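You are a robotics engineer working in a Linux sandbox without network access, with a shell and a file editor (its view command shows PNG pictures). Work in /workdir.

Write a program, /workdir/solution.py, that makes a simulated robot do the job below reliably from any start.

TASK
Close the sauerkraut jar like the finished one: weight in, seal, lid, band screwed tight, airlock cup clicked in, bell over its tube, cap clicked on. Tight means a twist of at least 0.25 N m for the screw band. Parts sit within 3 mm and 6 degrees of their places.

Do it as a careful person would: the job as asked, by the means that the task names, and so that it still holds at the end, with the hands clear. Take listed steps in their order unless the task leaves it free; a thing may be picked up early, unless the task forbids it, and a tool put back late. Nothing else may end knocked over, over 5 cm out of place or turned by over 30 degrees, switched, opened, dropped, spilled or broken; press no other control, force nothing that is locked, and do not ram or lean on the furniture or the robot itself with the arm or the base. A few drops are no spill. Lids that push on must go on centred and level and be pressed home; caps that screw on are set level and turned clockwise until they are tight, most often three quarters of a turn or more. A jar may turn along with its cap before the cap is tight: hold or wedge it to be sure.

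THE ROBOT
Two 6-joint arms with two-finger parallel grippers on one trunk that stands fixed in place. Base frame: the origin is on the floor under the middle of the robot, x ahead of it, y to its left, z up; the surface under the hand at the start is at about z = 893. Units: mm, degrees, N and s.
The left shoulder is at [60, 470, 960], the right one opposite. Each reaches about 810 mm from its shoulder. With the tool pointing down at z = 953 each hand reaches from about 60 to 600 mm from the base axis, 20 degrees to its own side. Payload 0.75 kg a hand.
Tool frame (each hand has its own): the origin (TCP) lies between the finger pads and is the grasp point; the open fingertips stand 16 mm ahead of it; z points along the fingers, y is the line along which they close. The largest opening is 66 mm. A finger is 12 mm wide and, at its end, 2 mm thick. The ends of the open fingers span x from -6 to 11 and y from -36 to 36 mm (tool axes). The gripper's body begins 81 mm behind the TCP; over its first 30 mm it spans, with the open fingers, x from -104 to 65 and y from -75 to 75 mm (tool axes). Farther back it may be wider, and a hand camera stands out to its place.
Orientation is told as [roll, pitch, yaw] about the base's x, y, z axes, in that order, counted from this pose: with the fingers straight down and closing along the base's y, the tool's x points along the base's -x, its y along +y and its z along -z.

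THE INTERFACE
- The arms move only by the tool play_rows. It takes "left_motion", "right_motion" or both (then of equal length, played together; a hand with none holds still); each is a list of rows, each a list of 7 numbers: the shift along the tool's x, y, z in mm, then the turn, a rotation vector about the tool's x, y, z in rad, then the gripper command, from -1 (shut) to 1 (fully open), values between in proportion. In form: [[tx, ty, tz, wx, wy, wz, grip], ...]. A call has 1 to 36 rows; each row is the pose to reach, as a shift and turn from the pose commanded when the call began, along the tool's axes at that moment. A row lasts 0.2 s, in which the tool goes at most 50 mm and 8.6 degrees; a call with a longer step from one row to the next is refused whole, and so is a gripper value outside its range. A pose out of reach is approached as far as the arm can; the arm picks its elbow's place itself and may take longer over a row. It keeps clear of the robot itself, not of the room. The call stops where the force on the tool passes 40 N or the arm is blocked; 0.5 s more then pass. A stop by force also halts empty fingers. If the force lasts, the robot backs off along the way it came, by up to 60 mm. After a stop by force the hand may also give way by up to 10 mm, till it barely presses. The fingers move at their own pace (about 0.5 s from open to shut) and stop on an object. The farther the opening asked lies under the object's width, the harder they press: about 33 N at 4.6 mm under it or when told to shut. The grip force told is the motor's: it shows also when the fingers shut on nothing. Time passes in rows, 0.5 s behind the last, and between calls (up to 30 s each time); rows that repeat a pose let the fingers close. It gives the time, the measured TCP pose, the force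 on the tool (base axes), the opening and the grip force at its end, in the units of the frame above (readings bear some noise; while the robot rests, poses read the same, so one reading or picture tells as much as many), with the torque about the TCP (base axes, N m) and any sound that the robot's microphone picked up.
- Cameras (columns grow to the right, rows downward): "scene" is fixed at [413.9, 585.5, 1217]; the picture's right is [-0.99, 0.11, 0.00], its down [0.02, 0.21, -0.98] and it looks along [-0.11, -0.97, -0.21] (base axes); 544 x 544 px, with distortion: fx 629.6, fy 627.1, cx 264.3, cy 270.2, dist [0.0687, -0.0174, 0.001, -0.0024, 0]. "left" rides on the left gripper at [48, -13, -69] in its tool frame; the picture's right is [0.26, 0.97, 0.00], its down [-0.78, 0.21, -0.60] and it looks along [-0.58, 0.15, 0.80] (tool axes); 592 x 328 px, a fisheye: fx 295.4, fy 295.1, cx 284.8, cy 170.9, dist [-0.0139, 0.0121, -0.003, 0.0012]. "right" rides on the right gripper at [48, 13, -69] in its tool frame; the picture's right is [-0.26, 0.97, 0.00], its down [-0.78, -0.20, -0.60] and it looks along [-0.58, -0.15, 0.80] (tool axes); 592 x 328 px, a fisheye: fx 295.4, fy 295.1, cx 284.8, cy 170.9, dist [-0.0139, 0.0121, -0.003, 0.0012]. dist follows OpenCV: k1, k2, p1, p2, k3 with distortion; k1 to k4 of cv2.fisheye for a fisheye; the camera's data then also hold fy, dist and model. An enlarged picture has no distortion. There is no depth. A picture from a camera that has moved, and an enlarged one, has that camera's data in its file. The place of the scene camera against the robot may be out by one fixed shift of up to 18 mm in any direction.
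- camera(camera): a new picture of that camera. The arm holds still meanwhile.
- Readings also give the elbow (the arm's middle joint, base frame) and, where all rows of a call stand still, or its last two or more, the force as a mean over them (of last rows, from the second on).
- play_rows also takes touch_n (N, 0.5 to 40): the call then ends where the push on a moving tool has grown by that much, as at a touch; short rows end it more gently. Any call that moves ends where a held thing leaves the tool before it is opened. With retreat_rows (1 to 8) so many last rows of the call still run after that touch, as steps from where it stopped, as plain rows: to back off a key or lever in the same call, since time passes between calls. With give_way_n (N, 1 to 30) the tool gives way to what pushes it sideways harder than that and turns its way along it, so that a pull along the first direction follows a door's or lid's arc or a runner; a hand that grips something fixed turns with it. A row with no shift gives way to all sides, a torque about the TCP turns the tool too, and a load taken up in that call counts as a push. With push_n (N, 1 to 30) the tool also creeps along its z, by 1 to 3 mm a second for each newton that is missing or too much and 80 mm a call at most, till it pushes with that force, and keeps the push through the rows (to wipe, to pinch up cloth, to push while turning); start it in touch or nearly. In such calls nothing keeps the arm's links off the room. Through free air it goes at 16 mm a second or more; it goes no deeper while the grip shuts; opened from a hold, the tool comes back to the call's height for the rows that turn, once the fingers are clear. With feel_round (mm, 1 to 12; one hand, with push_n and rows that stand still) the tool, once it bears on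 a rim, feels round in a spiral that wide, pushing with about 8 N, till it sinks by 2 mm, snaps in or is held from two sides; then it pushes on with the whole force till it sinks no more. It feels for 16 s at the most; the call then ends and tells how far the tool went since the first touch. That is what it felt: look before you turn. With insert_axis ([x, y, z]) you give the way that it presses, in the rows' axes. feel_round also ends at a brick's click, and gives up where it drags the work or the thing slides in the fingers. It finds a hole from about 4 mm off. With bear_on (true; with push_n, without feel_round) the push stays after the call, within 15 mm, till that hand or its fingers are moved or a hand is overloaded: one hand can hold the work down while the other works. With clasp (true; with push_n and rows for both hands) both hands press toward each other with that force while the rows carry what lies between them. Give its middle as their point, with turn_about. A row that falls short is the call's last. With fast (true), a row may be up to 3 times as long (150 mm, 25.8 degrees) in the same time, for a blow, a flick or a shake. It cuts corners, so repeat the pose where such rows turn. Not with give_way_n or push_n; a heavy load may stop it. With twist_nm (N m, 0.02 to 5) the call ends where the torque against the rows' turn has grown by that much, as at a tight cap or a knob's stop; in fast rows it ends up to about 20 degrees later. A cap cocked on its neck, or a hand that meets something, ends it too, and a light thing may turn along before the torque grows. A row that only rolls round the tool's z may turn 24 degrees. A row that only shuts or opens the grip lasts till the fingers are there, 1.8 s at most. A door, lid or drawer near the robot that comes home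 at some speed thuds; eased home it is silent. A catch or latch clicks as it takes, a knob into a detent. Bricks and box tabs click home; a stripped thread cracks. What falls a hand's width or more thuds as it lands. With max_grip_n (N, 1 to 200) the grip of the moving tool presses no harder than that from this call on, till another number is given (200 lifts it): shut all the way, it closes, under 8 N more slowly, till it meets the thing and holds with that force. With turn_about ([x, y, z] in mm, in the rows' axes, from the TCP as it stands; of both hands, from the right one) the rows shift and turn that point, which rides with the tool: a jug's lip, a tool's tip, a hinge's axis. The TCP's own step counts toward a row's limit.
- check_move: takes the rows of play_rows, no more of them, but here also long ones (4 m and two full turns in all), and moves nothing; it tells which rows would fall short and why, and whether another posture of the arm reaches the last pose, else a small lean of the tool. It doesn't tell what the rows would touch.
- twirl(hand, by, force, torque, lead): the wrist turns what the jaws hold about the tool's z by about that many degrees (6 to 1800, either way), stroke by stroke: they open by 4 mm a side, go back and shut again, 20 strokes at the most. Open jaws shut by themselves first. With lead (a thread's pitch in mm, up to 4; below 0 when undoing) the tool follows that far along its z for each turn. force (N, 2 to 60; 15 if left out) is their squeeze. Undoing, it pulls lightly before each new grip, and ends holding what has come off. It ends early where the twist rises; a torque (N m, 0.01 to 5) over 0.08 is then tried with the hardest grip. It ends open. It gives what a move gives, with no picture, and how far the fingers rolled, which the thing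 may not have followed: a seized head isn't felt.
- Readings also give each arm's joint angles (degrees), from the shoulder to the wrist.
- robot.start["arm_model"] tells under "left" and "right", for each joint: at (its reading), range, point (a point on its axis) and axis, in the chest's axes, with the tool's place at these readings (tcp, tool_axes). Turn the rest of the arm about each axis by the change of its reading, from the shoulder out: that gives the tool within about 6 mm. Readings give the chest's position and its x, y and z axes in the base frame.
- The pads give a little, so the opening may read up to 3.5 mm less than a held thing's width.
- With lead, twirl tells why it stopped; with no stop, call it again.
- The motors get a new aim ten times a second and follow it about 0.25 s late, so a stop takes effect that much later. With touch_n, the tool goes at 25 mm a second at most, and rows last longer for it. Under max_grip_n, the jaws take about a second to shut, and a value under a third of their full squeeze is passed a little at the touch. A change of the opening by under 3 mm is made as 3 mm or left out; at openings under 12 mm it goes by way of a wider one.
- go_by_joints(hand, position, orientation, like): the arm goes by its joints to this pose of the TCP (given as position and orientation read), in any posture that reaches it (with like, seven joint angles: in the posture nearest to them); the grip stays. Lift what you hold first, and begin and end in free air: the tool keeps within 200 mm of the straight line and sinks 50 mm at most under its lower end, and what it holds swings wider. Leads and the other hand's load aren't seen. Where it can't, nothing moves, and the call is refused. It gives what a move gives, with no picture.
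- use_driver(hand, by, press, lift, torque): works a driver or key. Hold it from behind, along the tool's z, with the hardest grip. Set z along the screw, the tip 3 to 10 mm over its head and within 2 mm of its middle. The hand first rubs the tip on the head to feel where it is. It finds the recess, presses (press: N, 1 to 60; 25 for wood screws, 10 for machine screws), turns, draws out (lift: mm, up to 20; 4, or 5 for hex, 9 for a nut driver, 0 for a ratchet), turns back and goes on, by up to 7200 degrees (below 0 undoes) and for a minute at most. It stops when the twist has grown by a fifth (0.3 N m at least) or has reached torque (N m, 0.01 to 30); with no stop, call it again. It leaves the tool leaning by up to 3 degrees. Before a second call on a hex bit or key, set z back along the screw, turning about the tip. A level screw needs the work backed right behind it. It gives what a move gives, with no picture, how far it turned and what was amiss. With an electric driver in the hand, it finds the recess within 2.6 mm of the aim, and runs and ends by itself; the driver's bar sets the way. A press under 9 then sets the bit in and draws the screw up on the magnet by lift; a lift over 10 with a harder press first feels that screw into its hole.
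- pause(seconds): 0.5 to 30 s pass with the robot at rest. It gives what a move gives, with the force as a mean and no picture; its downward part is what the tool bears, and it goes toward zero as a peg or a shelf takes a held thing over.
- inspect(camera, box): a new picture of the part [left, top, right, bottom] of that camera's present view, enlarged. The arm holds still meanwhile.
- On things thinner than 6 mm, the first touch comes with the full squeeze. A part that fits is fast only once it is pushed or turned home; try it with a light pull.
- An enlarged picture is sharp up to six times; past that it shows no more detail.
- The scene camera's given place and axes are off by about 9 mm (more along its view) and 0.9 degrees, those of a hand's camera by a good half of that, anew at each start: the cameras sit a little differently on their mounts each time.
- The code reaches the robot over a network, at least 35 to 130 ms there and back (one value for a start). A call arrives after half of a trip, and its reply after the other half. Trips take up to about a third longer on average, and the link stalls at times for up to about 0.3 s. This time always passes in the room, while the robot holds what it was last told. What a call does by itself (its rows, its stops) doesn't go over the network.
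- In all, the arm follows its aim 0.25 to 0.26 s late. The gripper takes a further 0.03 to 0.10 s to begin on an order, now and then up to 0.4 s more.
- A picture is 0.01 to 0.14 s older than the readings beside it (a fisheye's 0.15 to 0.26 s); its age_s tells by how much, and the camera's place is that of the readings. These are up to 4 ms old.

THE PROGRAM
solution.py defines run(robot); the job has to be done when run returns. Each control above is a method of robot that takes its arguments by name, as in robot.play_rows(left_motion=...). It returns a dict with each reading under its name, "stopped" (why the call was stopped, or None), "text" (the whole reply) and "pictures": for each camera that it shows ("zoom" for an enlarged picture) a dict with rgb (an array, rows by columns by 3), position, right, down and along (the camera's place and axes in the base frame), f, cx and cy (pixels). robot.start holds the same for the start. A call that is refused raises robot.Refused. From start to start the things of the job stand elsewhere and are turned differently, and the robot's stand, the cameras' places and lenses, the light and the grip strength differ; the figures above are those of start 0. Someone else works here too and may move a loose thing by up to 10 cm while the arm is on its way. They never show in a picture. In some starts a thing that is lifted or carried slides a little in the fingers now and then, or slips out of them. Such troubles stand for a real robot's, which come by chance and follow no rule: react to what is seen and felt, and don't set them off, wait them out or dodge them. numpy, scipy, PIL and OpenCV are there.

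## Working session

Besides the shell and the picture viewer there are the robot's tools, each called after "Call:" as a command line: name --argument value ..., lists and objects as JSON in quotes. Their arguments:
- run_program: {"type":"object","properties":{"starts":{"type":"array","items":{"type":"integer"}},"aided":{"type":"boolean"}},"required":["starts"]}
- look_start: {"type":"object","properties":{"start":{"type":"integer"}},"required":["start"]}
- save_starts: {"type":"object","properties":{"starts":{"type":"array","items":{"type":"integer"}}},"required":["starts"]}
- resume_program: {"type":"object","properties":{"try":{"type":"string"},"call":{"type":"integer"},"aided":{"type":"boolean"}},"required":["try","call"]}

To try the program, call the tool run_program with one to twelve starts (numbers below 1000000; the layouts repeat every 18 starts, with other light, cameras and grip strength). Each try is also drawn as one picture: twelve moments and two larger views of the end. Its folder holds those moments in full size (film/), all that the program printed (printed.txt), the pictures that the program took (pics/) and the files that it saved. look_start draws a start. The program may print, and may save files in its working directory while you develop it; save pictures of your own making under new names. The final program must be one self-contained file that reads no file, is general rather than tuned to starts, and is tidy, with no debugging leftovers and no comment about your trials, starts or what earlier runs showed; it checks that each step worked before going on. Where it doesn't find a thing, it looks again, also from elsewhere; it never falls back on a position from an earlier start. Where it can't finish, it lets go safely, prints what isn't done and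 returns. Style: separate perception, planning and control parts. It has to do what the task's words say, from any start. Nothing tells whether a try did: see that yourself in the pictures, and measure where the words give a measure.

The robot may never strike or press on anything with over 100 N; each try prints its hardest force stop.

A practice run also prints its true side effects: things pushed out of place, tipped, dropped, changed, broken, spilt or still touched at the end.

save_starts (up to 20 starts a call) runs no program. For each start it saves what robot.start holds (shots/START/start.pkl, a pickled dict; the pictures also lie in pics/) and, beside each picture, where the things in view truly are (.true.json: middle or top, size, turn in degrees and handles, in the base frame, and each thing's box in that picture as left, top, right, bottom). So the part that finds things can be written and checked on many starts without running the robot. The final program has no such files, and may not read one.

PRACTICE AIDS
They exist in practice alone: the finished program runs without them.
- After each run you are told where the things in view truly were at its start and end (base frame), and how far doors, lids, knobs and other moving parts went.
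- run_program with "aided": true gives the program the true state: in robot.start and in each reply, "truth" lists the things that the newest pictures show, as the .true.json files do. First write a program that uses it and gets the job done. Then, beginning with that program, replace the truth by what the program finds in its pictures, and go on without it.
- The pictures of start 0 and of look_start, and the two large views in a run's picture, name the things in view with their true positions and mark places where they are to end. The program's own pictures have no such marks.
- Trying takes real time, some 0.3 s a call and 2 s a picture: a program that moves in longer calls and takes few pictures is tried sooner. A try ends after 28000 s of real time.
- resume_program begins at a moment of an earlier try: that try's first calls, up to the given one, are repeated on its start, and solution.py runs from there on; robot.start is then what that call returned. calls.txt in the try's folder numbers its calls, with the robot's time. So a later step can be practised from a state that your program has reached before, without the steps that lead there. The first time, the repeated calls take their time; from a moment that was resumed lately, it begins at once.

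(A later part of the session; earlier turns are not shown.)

```bash
cd /workdir; cat src/a_geometry.py src/b_models.py
```

```text
import contextlib
import functools
import itertools

import cv2
import numpy as np
from scipy import ndimage
from scipy.linalg import block_diag
from scipy.spatial import ConvexHull
from scipy.spatial.transform import Rotation

UP = np.array([0.0, 0.0, 1.0])
TOOL_DOWN = np.diag([-1.0, 1.0, -1.0])


# ================================================================ geometry

def unit(v):
    v = np.asarray(v, float)
    return v / np.maximum(np.linalg.norm(v, axis=-1, keepdims=True), 1e-12)


def turn(rotvec):
    return cv2.Rodrigues(np.asarray(rotvec, float))[0]


def turn_of(matrix):
    return Rotation.from_matrix(matrix).as_rotvec()


def spin(axis, degrees):
    return turn(np.asarray(axis, float) * np.radians(degrees))


def angle_between(a, b):
    return float(np.degrees(np.arccos(np.clip(unit(a) @ unit(b), -1, 1))))


def shortest_turn(a, b):
    """The rotation that takes direction a to direction b."""
    return spin(unit(np.cross(a, b)), angle_between(a, b))


def across(axis):
    """Two unit vectors square to an axis."""
    u = unit(np.cross(axis, np.eye(3)[np.argmin(np.abs(axis))]))
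    return u, np.cross(axis, u)


def level(heading):
    """The level direction with this heading (degrees from the base's x)."""
    return np.array([np.cos(np.radians(heading)), np.sin(np.radians(heading)), 0.0])


def heading_of(v):
    return float(np.degrees(np.arctan2(v[1], v[0])))


def tool_axes(heading, lean, roll=0.0):
    """Axes of a tool that leans from the vertical toward a heading and is rolled about itself."""
    return spin(UP, heading) @ spin((0, -1, 0), lean) @ TOOL_DOWN @ spin(UP, roll)


class Pose:
    """A rigid frame: position p and axes R (as columns)."""

    def __init__(self, p=(0, 0, 0), R=np.eye(3)):
        self.p, self.R = np.array(p, float), np.array(R, float)

    def __matmul__(self, other):
        return Pose(self.p + self.R @ other.p, self.R @ other.R)

    def inverse(self):
        return Pose(-self.R.T @ self.p, self.R.T)

    def apply(self, points):
        return np.asarray(points, float) @ self.R.T + self.p

    def local(self, points):
        return (np.asarray(points, float) - self.p) @ self.R

    def shifted(self, shift):
        return Pose(self.p + shift, self.R)

    def turned(self, R, about):
        return Pose(about + R @ (self.p - about), R @ self.R)

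    def toward(self, other, share):
        return Pose(self.p + share * (other.p - self.p), self.R @ turn(share * turn_of(self.R.T @ other.R)))

    def gap(self, other):
        """Distance (mm) and angle (degrees) to another pose."""
        cosine = (np.sum(self.R * other.R) - 1) / 2
        return float(np.linalg.norm(other.p - self.p)), float(np.degrees(np.arccos(np.clip(cosine, -1, 1))))


def read_pose(reply, hand):
    R = Rotation.from_euler("xyz", reply[hand + "_orientation"], degrees=True).as_matrix()
    return Pose(reply[hand + "_position"], R @ TOOL_DOWN)


def camera_pose(picture):
    axes = np.array([picture["right"], picture["down"], picture["along"]], float).T
    return Pose(picture["position"], Rotation.from_matrix(axes).as_matrix())


class Kinematics:
    """One arm: waist, shoulder, elbow and a three-joint wrist."""

    def __init__(self, start, hand):
        model = start["arm_model"][hand]
        chest = Pose(start["chest position"], np.array(start["chest axes"]).T)
        self.joints = [i for i, (low, high) in enumerate(model["range"]) if high > low]
        self.range = np.array(model["range"])[self.joints]
        self.points = chest.apply(np.array(model["point"])[self.joints])
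        self.axes = unit(np.array(model["axis"])[self.joints] @ chest.R.T)
        self.tool = read_pose(start, hand)
        self.points, self.axes, self.tool = self.chain(-np.array(model["at"])[self.joints])
        self.shoulder = self.points[1]
        self.wrist = self.tool.local(self.points[4])
        self.ahead = unit(np.cross(self.axes[1], UP))
        self.aside = np.cross(self.axes[0], self.ahead)
        upper, fore = self.points[2] - self.points[1], self.points[4] - self.points[2]
        self.lengths = np.linalg.norm(upper), np.linalg.norm(fore)
        self.slopes = np.arctan2(upper[2], upper @ self.ahead), np.arctan2(fore[2], fore @ self.ahead)
        self.wrist_axes = np.array([np.cross(self.axes[4], self.axes[3]), self.axes[4], self.axes[3]])
        self.span = sum(self.lengths)

    def chain(self, angles):
        """The joints' points and axes and the tool's pose at these angles."""
        frame, points, axes = Pose(), [], []
        for point, axis, angle in zip(self.points, self.axes, angles):
            points.append(frame.apply(point))
            axes.append(frame.R @ axis)
            R = spin(axis, angle)
            frame = frame @ Pose(point - R @ point, R)
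        return np.array(points), np.array(axes), frame @ self.tool

    def pose(self, angles):
        return self.chain(angles)[2]

    def rates(self, angles, point):
        """Shift (mm) of a point of the tool and turn (degrees) of the tool per degree of each joint."""
        points, axes, tool = self.chain(angles)
        return np.r_[np.radians(np.cross(axes, tool.apply(point) - points)).T, axes.T]

    def solve(self, pose):
        """Joint angles (elbow up, wrist bent down) for a pose, and the reach to spare (mm)."""
        to_wrist = pose.apply(self.wrist) - self.shoulder
        l1, l2 = self.lengths
        distance = np.linalg.norm(to_wrist)
        d = min(max(distance, 100), self.span - 1e-3)
        waist = np.arctan2(self.aside @ to_wrist, self.ahead @ to_wrist)
        rise = np.arcsin(to_wrist[2] / distance)
        shoulder = self.slopes[0] - rise - np.arccos((l1 * l1 + d * d - l2 * l2) / (2 * l1 * d))
        elbow = self.slopes[1] - rise + np.arccos((l2 * l2 + d * d - l1 * l1) / (2 * l2 * d)) - shoulder
        rest = (turn(self.axes[0] * waist) @ turn(self.axes[1] * (shoulder + elbow))).T @ pose.R @ self.tool.R.T
        m = self.wrist_axes @ rest @ self.wrist_axes.T
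        wrist = [np.arctan2(m[1, 2], m[0, 2]), np.arccos(min(max(m[2, 2], -1), 1)),
                 np.arctan2(m[2, 1], -m[2, 0]) * np.sign(self.axes[5] @ self.axes[3])]
        return np.degrees([waist, shoulder, elbow, *wrist]), self.span - distance

    def ease(self, pose):
        """How far (mm or degrees) a pose is from the arm's limits; below zero it is out of reach."""
        angles, spare = self.solve(pose)
        return min(spare - 4, angles[4] - 14, np.min(angles - self.range[:, 0]) - 4, np.min(self.range[:, 1] - angles) - 4)


class Shape:
    """A body of revolution, given by its section: (radius, height) corners, anticlockwise."""

    def __init__(self, corners, colours, clear=False):
        self.corners = np.array(corners, float)
        self.colours = [colours] * len(corners) if isinstance(colours, str) else list(colours)
        self.clear = clear
        self.ends = np.roll(self.corners, -1, axis=0)
        run = self.ends - self.corners
        self.normals = unit(np.c_[run[:, 1], -run[:, 0]])

    def raised(self, height):
        return Shape(self.corners + (0, height), self.colours, self.clear)

    def hits(self, origins, directions):
        """For rays in the body's frame: the distance to the surface (inf if missed) and the face met."""
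        o, d = np.broadcast_arrays(origins, directions)
        a, b = self.normals.T
        c = np.sum(self.normals * self.corners, axis=1)
        e, g = c - b * o[:, 2:], -b * d[:, 2:]
        qa = a * a * np.sum(d[:, :2] ** 2, 1, keepdims=True) - g * g
        qb = a * a * np.sum(o[:, :2] * d[:, :2], 1, keepdims=True) - e * g
        qc = a * a * np.sum(o[:, :2] ** 2, 1, keepdims=True) - e * e
        square = np.where(np.abs(a) < 1e-9, 0.0, qb * qb - qa * qc)
        root = np.sqrt(np.maximum(square, 0))
        qa = np.where(np.abs(qa) < 1e-12, 1e-12, qa)
        low, high = np.minimum(self.corners, self.ends) - 1e-3, np.maximum(self.corners, self.ends) + 1e-3
        best = np.full(qa.shape, np.inf)
        for t in ((-qb - root) / qa, (-qb + root) / qa):
            r = np.hypot(o[:, :1] + t * d[:, :1], o[:, 1:2] + t * d[:, 1:2])
            z = o[:, 2:] + t * d[:, 2:]
            met = ((square >= 0) & (t > 0) & (r >= low[:, 0]) & (r <= high[:, 0]) & (z >= low[:, 1])
                   & (z <= high[:, 1]) & (np.abs(a * r + b * z - c) < 1e-2))
            best = np.where(met, np.minimum(best, t), best)
        return best.min(1), best.argmin(1)

    def edges(self, eye, step):
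        """Points on the rims and flanks that face an eye: place, tangent, outward way, face, is-contour."""
        found = []
        for i, (corner, end, normal) in enumerate(zip(self.corners, self.ends, self.normals)):
            before = self.normals[i - 1]
            if corner[0] > 0 and before @ normal < 0.97:
                phi = np.linspace(0, 2 * np.pi, max(12, int(2 * np.pi * corner[0] / step)), endpoint=False)
                points = revolve(corner, phi)
                facing = [np.sum(revolve(n, phi) * (eye - points), 1) > 0 for n in (before, normal)]
                convex = before[0] * normal[1] - before[1] * normal[0] > 0
                contour = (facing[0] != facing[1]) & convex
                seen = (facing[0] | facing[1] if convex else facing[0] & facing[1]) | self.clear
                seen &= contour | (before @ normal < 0.82)
                face = np.where(facing[1], i, (i - 1) % len(self.corners))
                parts = (points, revolve((1, 0), phi + np.pi / 2), revolve(unit(before + normal), phi), face,
                         contour, np.full(len(phi), i))
                found.append([part[seen] for part in parts])
            length = np.linalg.norm(end - corner)
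            if corner[0] + end[0] > 0 and (normal[0] > 0.1 or self.clear and normal[0] < -0.1) and length > step:
                cosine = (corner[0] - normal[1] * (eye[2] - corner[1]) / normal[0]) / np.hypot(*eye[:2])
                count = int(length / step)
                section = corner + ((np.arange(count) + 0.5) / count)[:, None] * (end - corner)
                for side in (-1, 1) if abs(cosine) < 1 else ():
                    phi = np.full(count, np.arctan2(eye[1], eye[0]) + side * np.arccos(cosine))
                    found.append([revolve(section.T, phi), revolve(unit(end - corner), phi), revolve(normal, phi),
                                  np.full(count, i), np.full(count, normal[0] > 0), np.full(count, -1 - i)])
        return [np.concatenate(part) for part in zip(*found)]

    def distance(self, points):
        """Distance of points (body frame) from the solid; zero inside."""
        flat = np.c_[np.hypot(points[:, 0], points[:, 1]), points[:, 2]][:, None]
        run = self.ends - self.corners
        share = np.clip(np.sum((flat - self.corners) * run, 2) / np.sum(run * run, 1), 0, 1)
        gap = np.linalg.norm(flat - self.corners - share[..., None] * run, axis=2).min(1)
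        spans = (self.corners[:, 1] > flat[..., 1]) != (self.ends[:, 1] > flat[..., 1])
        crossing = self.corners[:, 0] + (flat[..., 1] - self.corners[:, 1]) * run[:, 0] / (run[:, 1] + 1e-12)
        return np.where(np.sum(spans & (crossing > flat[..., 0]), 1) % 2 == 1, -gap, gap)


def revolve(corner, phi):
    return np.stack(np.broadcast_arrays(corner[0] * np.cos(phi), corner[0] * np.sin(phi), corner[1]), -1)


class Body:
    """Shapes on a common axis; base is the middle of the foot."""

    def __init__(self, shapes, base, axis=UP):
        self.shapes, self.base, self.axis = shapes, np.array(base, float), unit(axis)
        corners = np.concatenate([shape.corners for shape in shapes])
        self.radius, self.height, self.low = *corners.max(0), corners[:, 1].min()

    def frame(self):
        return Pose(self.base, np.array([*across(self.axis), self.axis]).T)

    def point(self, height):
        return self.base + height * self.axis

    def middle(self):
        return self.point((self.low + self.height) / 2)

    def pivot(self):
        """The point of the axis, near the top, that pictures tell best."""
        return self.point(max(0.75 * self.height, self.height - 16))

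    def placed(self, pivot, axis):
        return Body(self.shapes, pivot - (self.pivot() - self.base) @ self.axis * unit(axis), axis)

    def upper_part(self):
        return Body(self.shapes[-3:], self.base, self.axis)

    def lies(self):
        return abs(self.axis[2]) < 0.7

    def carried(self, pose):
        """The same body after the frame it is given in is placed at pose."""
        return Body(self.shapes, pose.apply(self.base), pose.R @ self.axis)

    def hull(self, count=12):
        """Points round the body's rims."""
        phi = np.linspace(0, 2 * np.pi, count, endpoint=False)
        return self.frame().apply(np.concatenate([revolve(c, phi) for s in self.shapes for c in s.corners]))

    def distance(self, points):
        local = self.frame().local(points)
        return np.min([shape.distance(local) for shape in self.shapes], axis=0)

    def depth(self, origins, directions, clear=False):
        """How far rays go before an opaque part of the body stops them, or with clear, any part."""
        frame = self.frame()
        o, d = frame.local(origins), directions @ frame.R
        return np.min([np.full(len(d), np.inf)] + [s.hits(o, d)[0] for s in self.shapes if clear or not s.clear], axis=0)

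    def colours_seen(self, eye, directions):
        """The colour that each ray meets; an opaque part shows through a clear one."""
        frame, colours, depths = self.frame(), [np.full(len(directions), "")], [np.full(len(directions), 1e9)]
        for shape in self.shapes:
            depth, face = shape.hits(frame.local(eye)[None], directions @ frame.R)
            colours.append(np.array(shape.colours)[face])
            depths.append(depth + 1e3 * shape.clear)
        return np.choose(np.argmin(depths, axis=0), colours)


# ================================================================ what the things look like

SHAPES = {
    "weight": [Shape([(0, 0), (17.7, 0), (20.5, 3), (20.5, 10), (6, 10), (7.5, 24), (6, 26), (0, 26)], "mint")],
    "seal": [Shape([(18.35, 0), (19.5, 0), (21.5, 3), (21.5, 7), (27, 7), (27, 9.5), (18.35, 9.5)], "red")],
    "lid": [Shape([(5.25, 0), (15, 0), (17.5, 3), (17.5, 5), (27, 5), (27, 8), (10.9, 8), (10.9, 22), (6.7, 22),
                   (5.25, 20.5)], ["white"] * 6 + ["black"] * 4)],
    "band": [Shape([(29.2, 0), (31.1, 0), (31.1, 19), (21, 19), (21, 17), (29.2, 17)], "gold")],
    "cup": [Shape([(0, 0), (3.3, 0), (5, 4), (5, 15.1), (14.8, 15.1), (17, 19), (17, 65), (14.8, 65), (14.8, 19), (5, 19),
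                   (5, 52.5), (0, 52.5)], "ice", clear=True)],
    "bell": [Shape([(0, 0), (10.45, 0), (10.45, 28), (9, 31), (0, 31)], "yellow")],
    "cap": [Shape([(0, 0), (19.9, 0), (19.9, 9.8), (18.8, 12), (0, 12)], "blue")],
    "stand": [Shape([(6, 0), (24, 0), (24, 21), (6, 21)], "wood")],
    "jar": [Shape([(0, 0), (31, 0), (34.7, 4), (34.7, 70.5), (27.2, 91), (0, 91)], "kraut"),
            Shape([(22.25, 91), (27, 91), (27, 125), (22.25, 125)], "glass", clear=True)],
}

# The height of each part's foot over the table in the closed jar.
SEATS = {"weight": 91.0, "seal": 118.0, "lid": 122.5, "band": 113.5, "cup": 129.3, "bell": 153.0, "cap": 185.0}
# The same for parts that are set on but not yet screwed or pressed home.
RESTS = {**SEATS, "seal": 123.0, "band": 119.0, "cup": 130.3, "cap": 186.0}
# Through the cup's wall the bell has no colour.
SUNK_BELL = [Shape(SHAPES["bell"][0].corners, "glass")]
SHAPES["finished jar"] = [Shape(SHAPES["jar"][0].corners, "purple"), SHAPES["jar"][1]] + [
    SHAPES[name][0].raised(SEATS[name]) for name in ("lid", "band", "cup", "cap")]

# hue range (degrees), saturation range, value range
COLOURS = {
    "red": ((-14, 16), (0.45, 1), (0.08, 1)),
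    "mint": ((115, 175), (0.14, 0.6), (0.12, 1)),
    "blue": ((205, 232), (0.45, 1), (0.12, 1)),
    "yellow": ((36, 58), (0.55, 1), (0.25, 1)),
    "gold": ((28, 54), (0.5, 1), (0.08, 1)),
    "wood": ((18, 40), (0.33, 0.7), (0.2, 1)),
    "kraut": ((48, 75), (0.25, 0.8), (0.15, 1)),
    "purple": ((305, 345), (0.4, 1), (0.05, 1)),
    "ice": ((170, 230), (0.07, 0.4), (0.25, 1)),
    "black": (None, (0, 0.5), (0, 0.27)),
    "white": (None, (0, 0.2), (0.4, 1)),
    "glass": (None, (0, 1), (0, 1)),
    "table": (None, (0, 0.2), (0.42, 1)),
    "coloured": (None, (0.36, 1), (0.2, 1)),
}

# The patch of colour that gives each thing away: colour, height of its middle, radius.
PATCHES = {"weight": ("mint", 12, 21), "seal": ("red", 7, 28), "cap": ("blue", 9, 21), "band": ("gold", 13, 33),
           "bell": ("yellow", 17, 13), "lid": ("black", 16, 12), "stand": ("wood", 14, 26), "jar": ("kraut", 55, 38),
           "cup": ("ice", 17, 22), "finished jar": ("purple", 45, 36)}

# One finger in the tool's frame, y counted outward from its pad.
FINGER_OUTLINE = np.array([(13.7, 14.2, -12), (7.9, 1.05, 17.4), (8.0, 0, 16), (-1.65, -0.1, 15.8), (-12.7, 3, -15)])
FINGER_BLOCK = np.array([(8.2, 0, 16), (-1.8, 0, 16), (8.2, 2, 16), (-1.8, 2, 16), (25, 6, -52), (-31, 6, -52),
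                         (30, 27, -45), (-35, 27, -45), (30, 27, -80), (-35, 27, -80), (30, 7, -80), (-35, 7, -80)])
FINGERTIPS = np.array([3.2, 0.0, 16.0])
FULL_OPENING = 66.0


def both_fingers(points, opening):
    """Finger points on either side of the tool."""
    return [(points + (0, opening / 2, 0)) * (1, side, 1) for side in (1, -1)]


def box_points(x, y, z, spacing=16):
    """Points on the faces of a box."""
    sides = [np.linspace(low, high, int(np.ceil((high - low) / spacing)) + 1) for low, high in (x, y, z)]
    grid = np.stack(np.meshgrid(*sides), -1).reshape(-1, 3)
    return grid[np.any((grid == grid.min(0)) | (grid == grid.max(0)), axis=1)]


# The gripper behind its fingers: rail, camera, bracket and motor.
HAND_POINTS = np.concatenate([
    box_points((-27, 29), (-75, 75), (-111, -81)), box_points((36, 66), (-27, 27), (-95, -66)),
    box_points((-104, -30), (-24, 24), (-125, -95)), box_points((-118, -60), (-24, 24), (-145, -108), 24),
    box_points((-35, 35), (-35, 35), (-230, -111), 24)])
FINGER_POINTS = np.concatenate([
    box_points((-1.8 - 0.38 * d, 8.2 + 0.24 * d), (0.1 * d, 1.5 + 0.44 * min(d, 58)), (16 - d, 16 - d), 12)
    for d in (0, 6, 13, 21, 30, 40, 52, 65, 80)])

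# The waffle iron, from the middle of its handle with x to the front: body, dial and handle.
HANDLE_HEIGHT = 88.0
HANDLE_LINE = np.array([(0, y) for y in range(-38, 39, 2)] + [(x, y) for x in range(-34, -7, 2) for y in (-46, 46)]
                       + [(-2.5, -43.5), (-2.5, 43.5)])
WAFFLE_IRON = [box_points(*sides, 500) for sides in (
    ((-230, -40), (-108, 108), (0, 108)), ((-40, -24), (-72, -44), (22, 50)), ((-7, 7), (-52, 52), (81, 95)),
    ((-40, 0), (-52, -40), (81, 95)), ((-40, 0), (40, 52), (81, 95)))]
```

```bash
cd /workdir; cp -r src src_ctx6; sed -i "s#'src/#'#g" /tmp/e1.py && python3 /tmp/e1.py && cat src/c_perception.py | head -330
```

```text
# ================================================================ perception

class View:
    """An enlarged (pinhole) picture, with the pose of its camera."""

    def __init__(self, picture, pose, white=1.0):
        self.rgb = np.asarray(picture["rgb"], np.uint8)
        self.f, self.centre = picture["f"], np.array([picture["cx"], picture["cy"]])
        self.pose, self.white = pose, white
        self.size = np.array(self.rgb.shape[1::-1])
        self.smooth = cv2.GaussianBlur(self.rgb.astype(np.float32), (0, 0), 0.9)
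        self.maps = {}

    def project(self, points):
        q = self.pose.local(points)
        return self.centre + self.f * q[..., :2] / np.maximum(q[..., 2:], 1e-3)

    def rays(self, pixels):
        q = (np.asarray(pixels, float) - self.centre) / self.f
        return unit(np.concatenate([q, np.ones(q.shape[:-1] + (1,))], -1)) @ self.pose.R.T

    def inside(self, pixels, margin=0):
        return np.all((pixels >= margin) & (pixels <= self.size - 1 - margin), axis=-1)

    def sample(self, image, pixels):
        pixels = np.asarray(pixels, np.float32)
        return cv2.remap(image, pixels[..., 0], pixels[..., 1], cv2.INTER_LINEAR, borderMode=cv2.BORDER_REPLICATE)

    def cast(self):
        """The picture's colour cast, from its bright, nearly grey pixels; None if it has too few."""
        pixels = self.smooth[::4, ::4].reshape(-1, 3)
        top = pixels.max(1)
        grey = pixels[(top > 110) & (top < 248) & (pixels.min(1) > 0.75 * top)]
        return np.median(grey / grey.mean(1, keepdims=True), axis=0) if len(grey) > 1500 else None

    def likeness(self, colour):
        """Per pixel, from 0 to 1, how well it fits a part's colour."""
        if "hsv" not in self.maps:
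            balanced = np.minimum(self.smooth / (255 * self.white), 0.98 / np.max(self.white))
            self.maps["hsv"] = cv2.cvtColor(balanced.astype(np.float32), cv2.COLOR_RGB2HSV)
        if colour not in self.maps:
            hue, saturation, value = COLOURS[colour]
            h, s, v = cv2.split(self.maps["hsv"])
            fit = within(s, *saturation, 0.35 * saturation[0] or 0.08) * within(np.minimum(v, 1), *value, 0.08)
            if hue:
                off_hue = np.abs((h - np.mean(hue) + 180) % 360 - 180) - np.ptp(hue) / 2
                glaring = (self.smooth.max(-1) > 246) * within(s, 0.25, 1, 0.1) * within(off_hue, -180, 10, 6)
                fit = np.maximum(fit * within(off_hue, -180, 0, 6), 0.7 * glaring)
            self.maps[colour] = fit.astype(np.float32)
        return self.maps[colour]

    def washed_out(self, pixels, normals):
        """Whether the picture is burnt white on both sides of these edge points."""
        sides = self.sample(self.smooth, pixels[:, None] + np.array([-3, 3])[:, None] * normals[:, None])
        return sides.min((1, 2)) > 236


class WideView(View):
    """A whole fisheye picture."""

    def __init__(self, picture, pose, white=1.0):
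        super().__init__(picture, pose, white)
        self.dist = picture["dist"]

    def project(self, points):
        return fisheye_pixels(self.pose.local(points), self.f, self.centre, self.dist)

    def rays(self, pixels):
        q = (np.asarray(pixels, float) - self.centre) / self.f
        angle = bent = np.linalg.norm(q, axis=-1, keepdims=True)
        for _ in range(3):
            angle = bent / fisheye_gain(angle, self.dist)
        return np.concatenate([unit(q) * np.sin(angle), np.cos(angle)], -1) @ self.pose.R.T

    def shown(self):
        """The pixels that are clear of the fingers."""
        return ~self.covered([self.fingers], 2)

    def read(self, image, points):
        """An image's values where these points (rows by columns by 3) fall in it; zero outside it."""
        pixels = self.project(points).astype(np.float32)
        return cv2.remap(image.astype(np.float32), pixels[..., 0], pixels[..., 1], cv2.INTER_LINEAR)

    def covered(self, things, grow):
        """The pixels that these things cover, or nearly."""
        grid = np.mgrid[:self.size[0]:3, :self.size[1]:3].T + 1
        rays, depth = self.rays(grid.reshape(-1, 2)), np.full(grid.size // 2, np.inf)
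        for thing in things:
            depth = np.minimum(depth, thing.depth(self.pose.p[None], rays, clear=True))
        mask = cv2.dilate(np.isfinite(depth).reshape(grid.shape[:2]).astype(np.uint8), np.ones((2 * grow + 1,) * 2))
        return np.kron(mask, np.ones((3, 3), np.uint8))[:self.size[1], :self.size[0]] > 0


def fisheye_gain(angle, dist):
    square = np.minimum(angle, 1.2) ** 2
    return 1 + square * (dist[0] + square * (dist[1] + square * (dist[2] + square * dist[3])))


def fisheye_pixels(points, f, centre, dist):
    off_axis = np.hypot(points[..., 0], points[..., 1]) + 1e-9
    angle = np.arctan2(off_axis, points[..., 2])
    return centre + points[..., :2] * (f * angle * fisheye_gain(angle, dist) / off_axis)[..., None]


def within(x, low, high, soft):
    return np.clip(np.minimum(x - low, high - x) / soft + 1, 0, 1)


class Blocks:
    """Convex blocks, each given by its corners."""

    def __init__(self, pose, blocks):
        self.planes = [ConvexHull(pose.apply(corners)).equations - (0, 0, 0, 0.7) for corners in blocks]

    def contains(self, points):
        return np.any([np.all(points @ planes[:, :3].T + planes[:, 3] < 0, axis=-1) for planes in self.planes], axis=0)

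    def depth(self, origins, directions, clear=False):
        depth = np.full(len(directions), np.inf)
        for planes in self.planes:
            slope = directions @ planes[:, :3].T
            t = -(origins @ planes[:, :3].T + planes[:, 3]) / np.where(np.abs(slope) < 1e-9, 1e-9, slope)
            enter, leave = np.where(slope < 0, t, 0).max(1), np.where(slope >= 0, t, np.inf).min(1)
            depth = np.where(enter < leave, np.minimum(depth, enter), depth)
        return depth


def nearest(things, eye, directions, clear=False):
    """How far rays go before one of these things stops them."""
    return np.min([np.full(len(directions), np.inf)] + [thing.depth(eye[None], directions, clear) for thing in things], axis=0)


class Outline:
    """The edge points of a body that a view should show."""

    def __init__(self, view, body, others, spacing=7):
        frame, eye = body.frame(), view.pose.p
        step = max(0.7, spacing * np.linalg.norm(body.point(body.height) - eye) / view.f)
        rows = []
        for shape in body.shapes:
            points, tangents, outward, faces, contour = shape.edges(frame.local(eye), step)
            rows.append((frame.apply(points), tangents @ frame.R.T, outward @ frame.R.T,
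                         np.array(shape.colours, "U8")[faces], contour))
        points, tangents, outward, colours, contour = (np.concatenate(part) for part in zip(*rows))
        pixels = view.project(points)
        along = unit(view.project(points + 0.01 * tangents) - pixels)
        normals = np.c_[-along[:, 1], along[:, 0]]
        normals *= np.where(np.sum(normals * (view.project(points + 0.01 * outward) - pixels), 1) < 0, -1, 1)[:, None]
        lifted = points + 0.25 * outward - eye
        keep = view.inside(pixels, 4) & (view.pose.local(points)[:, 2] > 10)
        keep &= nearest([body, *others], eye, unit(lifted)) > np.linalg.norm(lifted, axis=1) - 0.3
        border = contour & np.isinf(body.depth(eye[None], view.rays(pixels + 3 * normals), clear=True))
        self.points, self.pixels, self.normals, self.colours, self.border = (
            part[keep] for part in (points, pixels, normals, colours, border))


def edge_peaks(view, pixels, normals, reach, faint=0.035):
    """Edges that cross the lines through these pixels: offsets (px), trust from 0 to 1, and the lines' pixels."""
    steps = np.arange(-reach - 2, reach + 3)
    lines = pixels[:, None] + steps[None, :, None] * normals[:, None]
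    along = np.c_[-normals[:, 1], normals[:, 0]][:, None]
    strips = [np.log(view.sample(view.smooth, lines + k * along) + 20) for k in (-3, -1.5, 0, 1.5, 3)]
    mean = np.mean(strips, axis=0)
    contrast = np.linalg.norm(mean[:, 2:] - mean[:, :-2], axis=2)
    sideways = np.linalg.norm(strips[4] - strips[0], axis=2)[:, 1:-1] / 3
    strength = np.maximum(contrast - sideways, 0) * view.inside(lines[:, 1:-1], 1)
    before, here, after = strength[:, :-2], strength[:, 1:-1], strength[:, 2:]
    offsets = steps[2:-2] + np.clip(0.5 * (before - after) / np.minimum(before - 2 * here + after, -1e-6), -1, 1)
    return offsets, ((here >= before) & (here > after)) * here ** 2 / (here ** 2 + faint ** 2), lines[:, 2:-2]


def likeliest(offsets, trust):
    """Of the edges on each line, the best one near the line's middle."""
    reach = offsets.shape[1] // 2
    best = np.argmax(trust * np.exp(-0.5 * (np.arange(-reach, reach + 1) / (0.6 * reach)) ** 2), axis=1)
    rows = np.arange(len(best))
    return offsets[rows, best], trust[rows, best]


def find_edges(view, outline, reach):
    """For each outline point, the offset to the likeliest edge of the right colour, and the trust in it."""
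    faint = np.where(outline.colours == "ice", 0.018, 0.035)[:, None]
    offsets, trust, lines = edge_peaks(view, outline.pixels, outline.normals, reach, faint)
    for colour in set(outline.colours) - {"glass"}:
        rows, floor = outline.colours == colour, 0.6 if colour == "ice" else 0.1
        inner, outer = (view.sample(view.likeness(colour), lines[rows] + k * outline.normals[rows][:, None])
                        for k in (-3, 3))
        trust[rows] *= np.where(outline.border[rows][:, None], (floor + (1 - floor) * inner) * (1 - 0.6 * outer),
                                0.6 * (floor + (1 - floor) * np.maximum(inner, outer)))
    return likeliest(offsets, trust)


def offset_rates(view, points, normals):
    """How fast each point's picture moves along its normal (px) as the point moves (mm)."""
    q = view.pose.local(points)
    rates = np.c_[normals, -np.sum(normals * q[:, :2], 1) / q[:, 2]] * view.f / q[:, 2:]
    return rates @ view.pose.R.T


def robust_step(rates, offsets, trust, reach, prior, back):
    """The change of parameters that best explains edge offsets, and its covariance."""
    change, noise = np.zeros(rates.shape[1]), 0.7 + 0.6 * reach
    for scale in (reach, 0.6 * reach, 0.4 * reach, 0.3 * reach):
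        weight = trust / (1 + ((offsets - rates @ change) / scale) ** 2) ** 2 / noise ** 2
        matrix = rates.T @ (rates * weight[:, None]) + prior
        change = np.linalg.solve(matrix, rates.T @ (weight * offsets) + prior @ back)
    return change, np.linalg.inv(matrix)


class Fit(Body):
    """A body as found in a view, with the share of its outline that the picture bears out."""
    support, score, seen, cov = 0.0, 0.0, 0, 1e4 * np.eye(5)

    def good(self, support=0.45):
        """Support counts the silhouette alone, score all edges."""
        return self.seen >= 20 and (self.support > support or self.score > max(support, 0.5))


class Doubt:
    """How far a guess may be off: shifts (mm) along some axes and turns (degrees) about them."""

    def __init__(self, shift, tilt, axes=np.eye(3)):
        self.shift = axes @ np.diag(np.broadcast_to(shift, 3) ** -2.0) @ axes.T
        self.tilt = axes @ np.diag(np.radians(np.broadcast_to(tilt, 3)) ** -2.0) @ axes.T

    def weights(self, sideways):
        return block_diag(self.shift, sideways.T @ self.tilt @ sideways)


def refine(view, guess, doubt, others=(), start=None, reaches=(16, 12, 8, 6, 4, 3, 3)):
    """Fit a body's pose to the edges in a view. The guess serves as a prior."""
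    fit = Fit(guess.shapes, (start or guess).base, (start or guess).axis)
    for reach in reaches:
        outline = Outline(view, fit, others)
        if len(outline.points) < 12:
            return Fit(fit.shapes, fit.base, fit.axis)
        offsets, trust = find_edges(view, outline, reach)
        pivot, sideways = fit.pivot(), np.array(across(fit.axis)).T
        rates = offset_rates(view, outline.points, outline.normals)
        rates = np.c_[rates, np.cross(outline.points - pivot, rates) @ sideways]
        back = np.r_[guess.pivot() - pivot, np.cross(fit.axis, guess.axis) @ sideways]
        change, cov = robust_step(rates, offsets, trust, reach, doubt.weights(sideways), back)
        moved = fit.placed(pivot + change[:3], turn(sideways @ change[3:]) @ fit.axis)
        fit = Fit(moved.shapes, moved.base, moved.axis)
        good = np.minimum(trust / 0.35, 1) * (np.abs(offsets - rates @ change) < 1.5)
        telling = np.where(view.washed_out(outline.pixels, outline.normals), 0.25, 1.0)
        fit.seen, fit.score, fit.cov = int(outline.border.sum()), np.average(good, weights=telling), cov
        fit.support = np.average(good, weights=telling * outline.border) if fit.seen >= 12 else fit.score
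    return fit


def best_fit(view, guess, doubt, others=(), start=None, thorough=False):
    """Fit a body; if the fit is weak, or where asked, also from some places nearby."""
    scale = view.f / np.linalg.norm(guess.middle() - view.pose.p)
    reach = int(np.clip(3.5 * scale, 12, 26))
    best = refine(view, guess, doubt, others, start, (reach, 3 * reach // 4, reach // 2, 6, 4, 3, 3))
    if thorough or best.support < 0.6:
        along = unit(guess.middle() - view.pose.p)
        for way in (best.axis, unit(np.cross(best.axis, along) + 1e-6), 1.5 * along):
            for side in (-2, 2):
                fit = refine(view, guess, doubt, others, Body(best.shapes, best.base + side * way, best.axis), (8, 6, 4, 3, 3))
                best = max(best, fit, key=lambda entry: entry.score)
    return best


def acquire(view, guess, others=(), within_mm=25.0, scales=(0.88, 0.94, 1, 1.06, 1.13)):
    """Slide the body's silhouette over the picture to where its colours are; returns the match and the body there."""
    cell, eye = 6, view.pose.p
    count = view.size[0] // cell
    distance = np.linalg.norm(guess.middle() - eye)
    reach = int(np.ceil(within_mm * view.f / distance / cell))
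    pad = min(reach, count // 3)

    def grid(margin):
        return view.rays((np.mgrid[-margin:count + margin, -margin:count + margin].T.reshape(-1, 2) + 0.5) * cell - 0.5)

    shown, rays = (nearest(others, eye, grid(0)) > distance).reshape(count, count), grid(pad)
    shifts = np.mgrid[-reach:reach + 1, -reach:reach + 1].T
    best = (-np.inf, guess)
    for scale in scales:
        body = Body(guess.shapes, guess.base + (scale - 1) * (guess.middle() - eye), guess.axis)
        colours, score = body.colours_seen(eye, rays), 0
        for colour in set(colours) - {"", "white", "glass"}:
            mask = (colours == colour).reshape(count + 2 * pad, -1).astype(np.float32)
            rim = cv2.dilate(mask, np.ones((7, 7))) - mask
            fit = cv2.resize(view.likeness(colour)[:count * cell, :count * cell], (count, count),
                             interpolation=cv2.INTER_AREA)
            for evidence, template in ((2 * fit - 1, mask), (-fit, rim)):
                padded = np.pad(evidence * shown, reach + pad).astype(np.float32)
                score = score + cv2.matchTemplate(padded, template, cv2.TM_CCORR)
        score = score - 0.05 * np.abs(score).max() * (np.sum(shifts ** 2, -1) / reach ** 2 + ((scale - 1) / 0.15) ** 2)
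        at = np.unravel_index(np.argmax(score), score.shape)
        if score[at] > best[0]:
            moved = eye + view.rays(view.project(body.middle()) + cell * shifts[at]) * distance * scale
            best = (score[at], Body(guess.shapes, body.base + moved - body.middle(), guess.axis))
    return best


def find_among(view, guesses, doubt, others, within_mm):
    """Fit a body that lies roughly like one of these guesses."""
    found = sorted(((*acquire(view, guess, others, within_mm, (0.95, 1, 1.05)), guess) for guess in guesses),
                   key=lambda entry: -entry[0])
    return max((best_fit(view, guess, doubt, others, start) for _, start, guess in found[:3]), key=lambda fit: fit.score)


def find_load(view, trust):
    """Fit the thing in the fingers, which may have slid along the pads and turned about the line between them.

    Its distance from the camera is hard to tell. Unless it has plainly slid, only a share (trust) of that change is taken."""
    guess, others, axes, pad = view.load.carried(view.tool), [view.fingers], view.tool.R, view.tool.apply(PAD)
    clear = guess.shapes[0].clear
    fit = best_fit(view, guess, Doubt((3, 0.7, 3), (2, 6, 2), axes), others, thorough=clear)
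    if not fit.good(0.7) or apart(fit, guess):
        doubt = Doubt((8, 0.7, 8), (2, 15, 2), axes)
        turned = [guess.carried(Pose().turned(spin(axes[:, 1], by), pad)) for by in (0, -8, 8, -16, 16)]
        fits = [refine(view, guess, doubt, others, Body(start.shapes, start.base - sunk * UP, start.axis))
                for start in turned for sunk in (0, 4.5)] if clear else [find_among(view, turned, doubt, others, 12)]
        fit = max([fit] + fits, key=lambda entry: entry.score)
    show(view, fit, others, "held")
    height = (pad - guess.base) @ guess.axis
    shift, ray = fit.point(height) - guess.point(height), unit(guess.point(height) - view.pose.p)
    if np.linalg.norm(np.cross(shift, ray)) < 1.5:
        fit.base -= (1 - trust) * (shift @ ray) * ray
    return fit


def apart(a, b):
```

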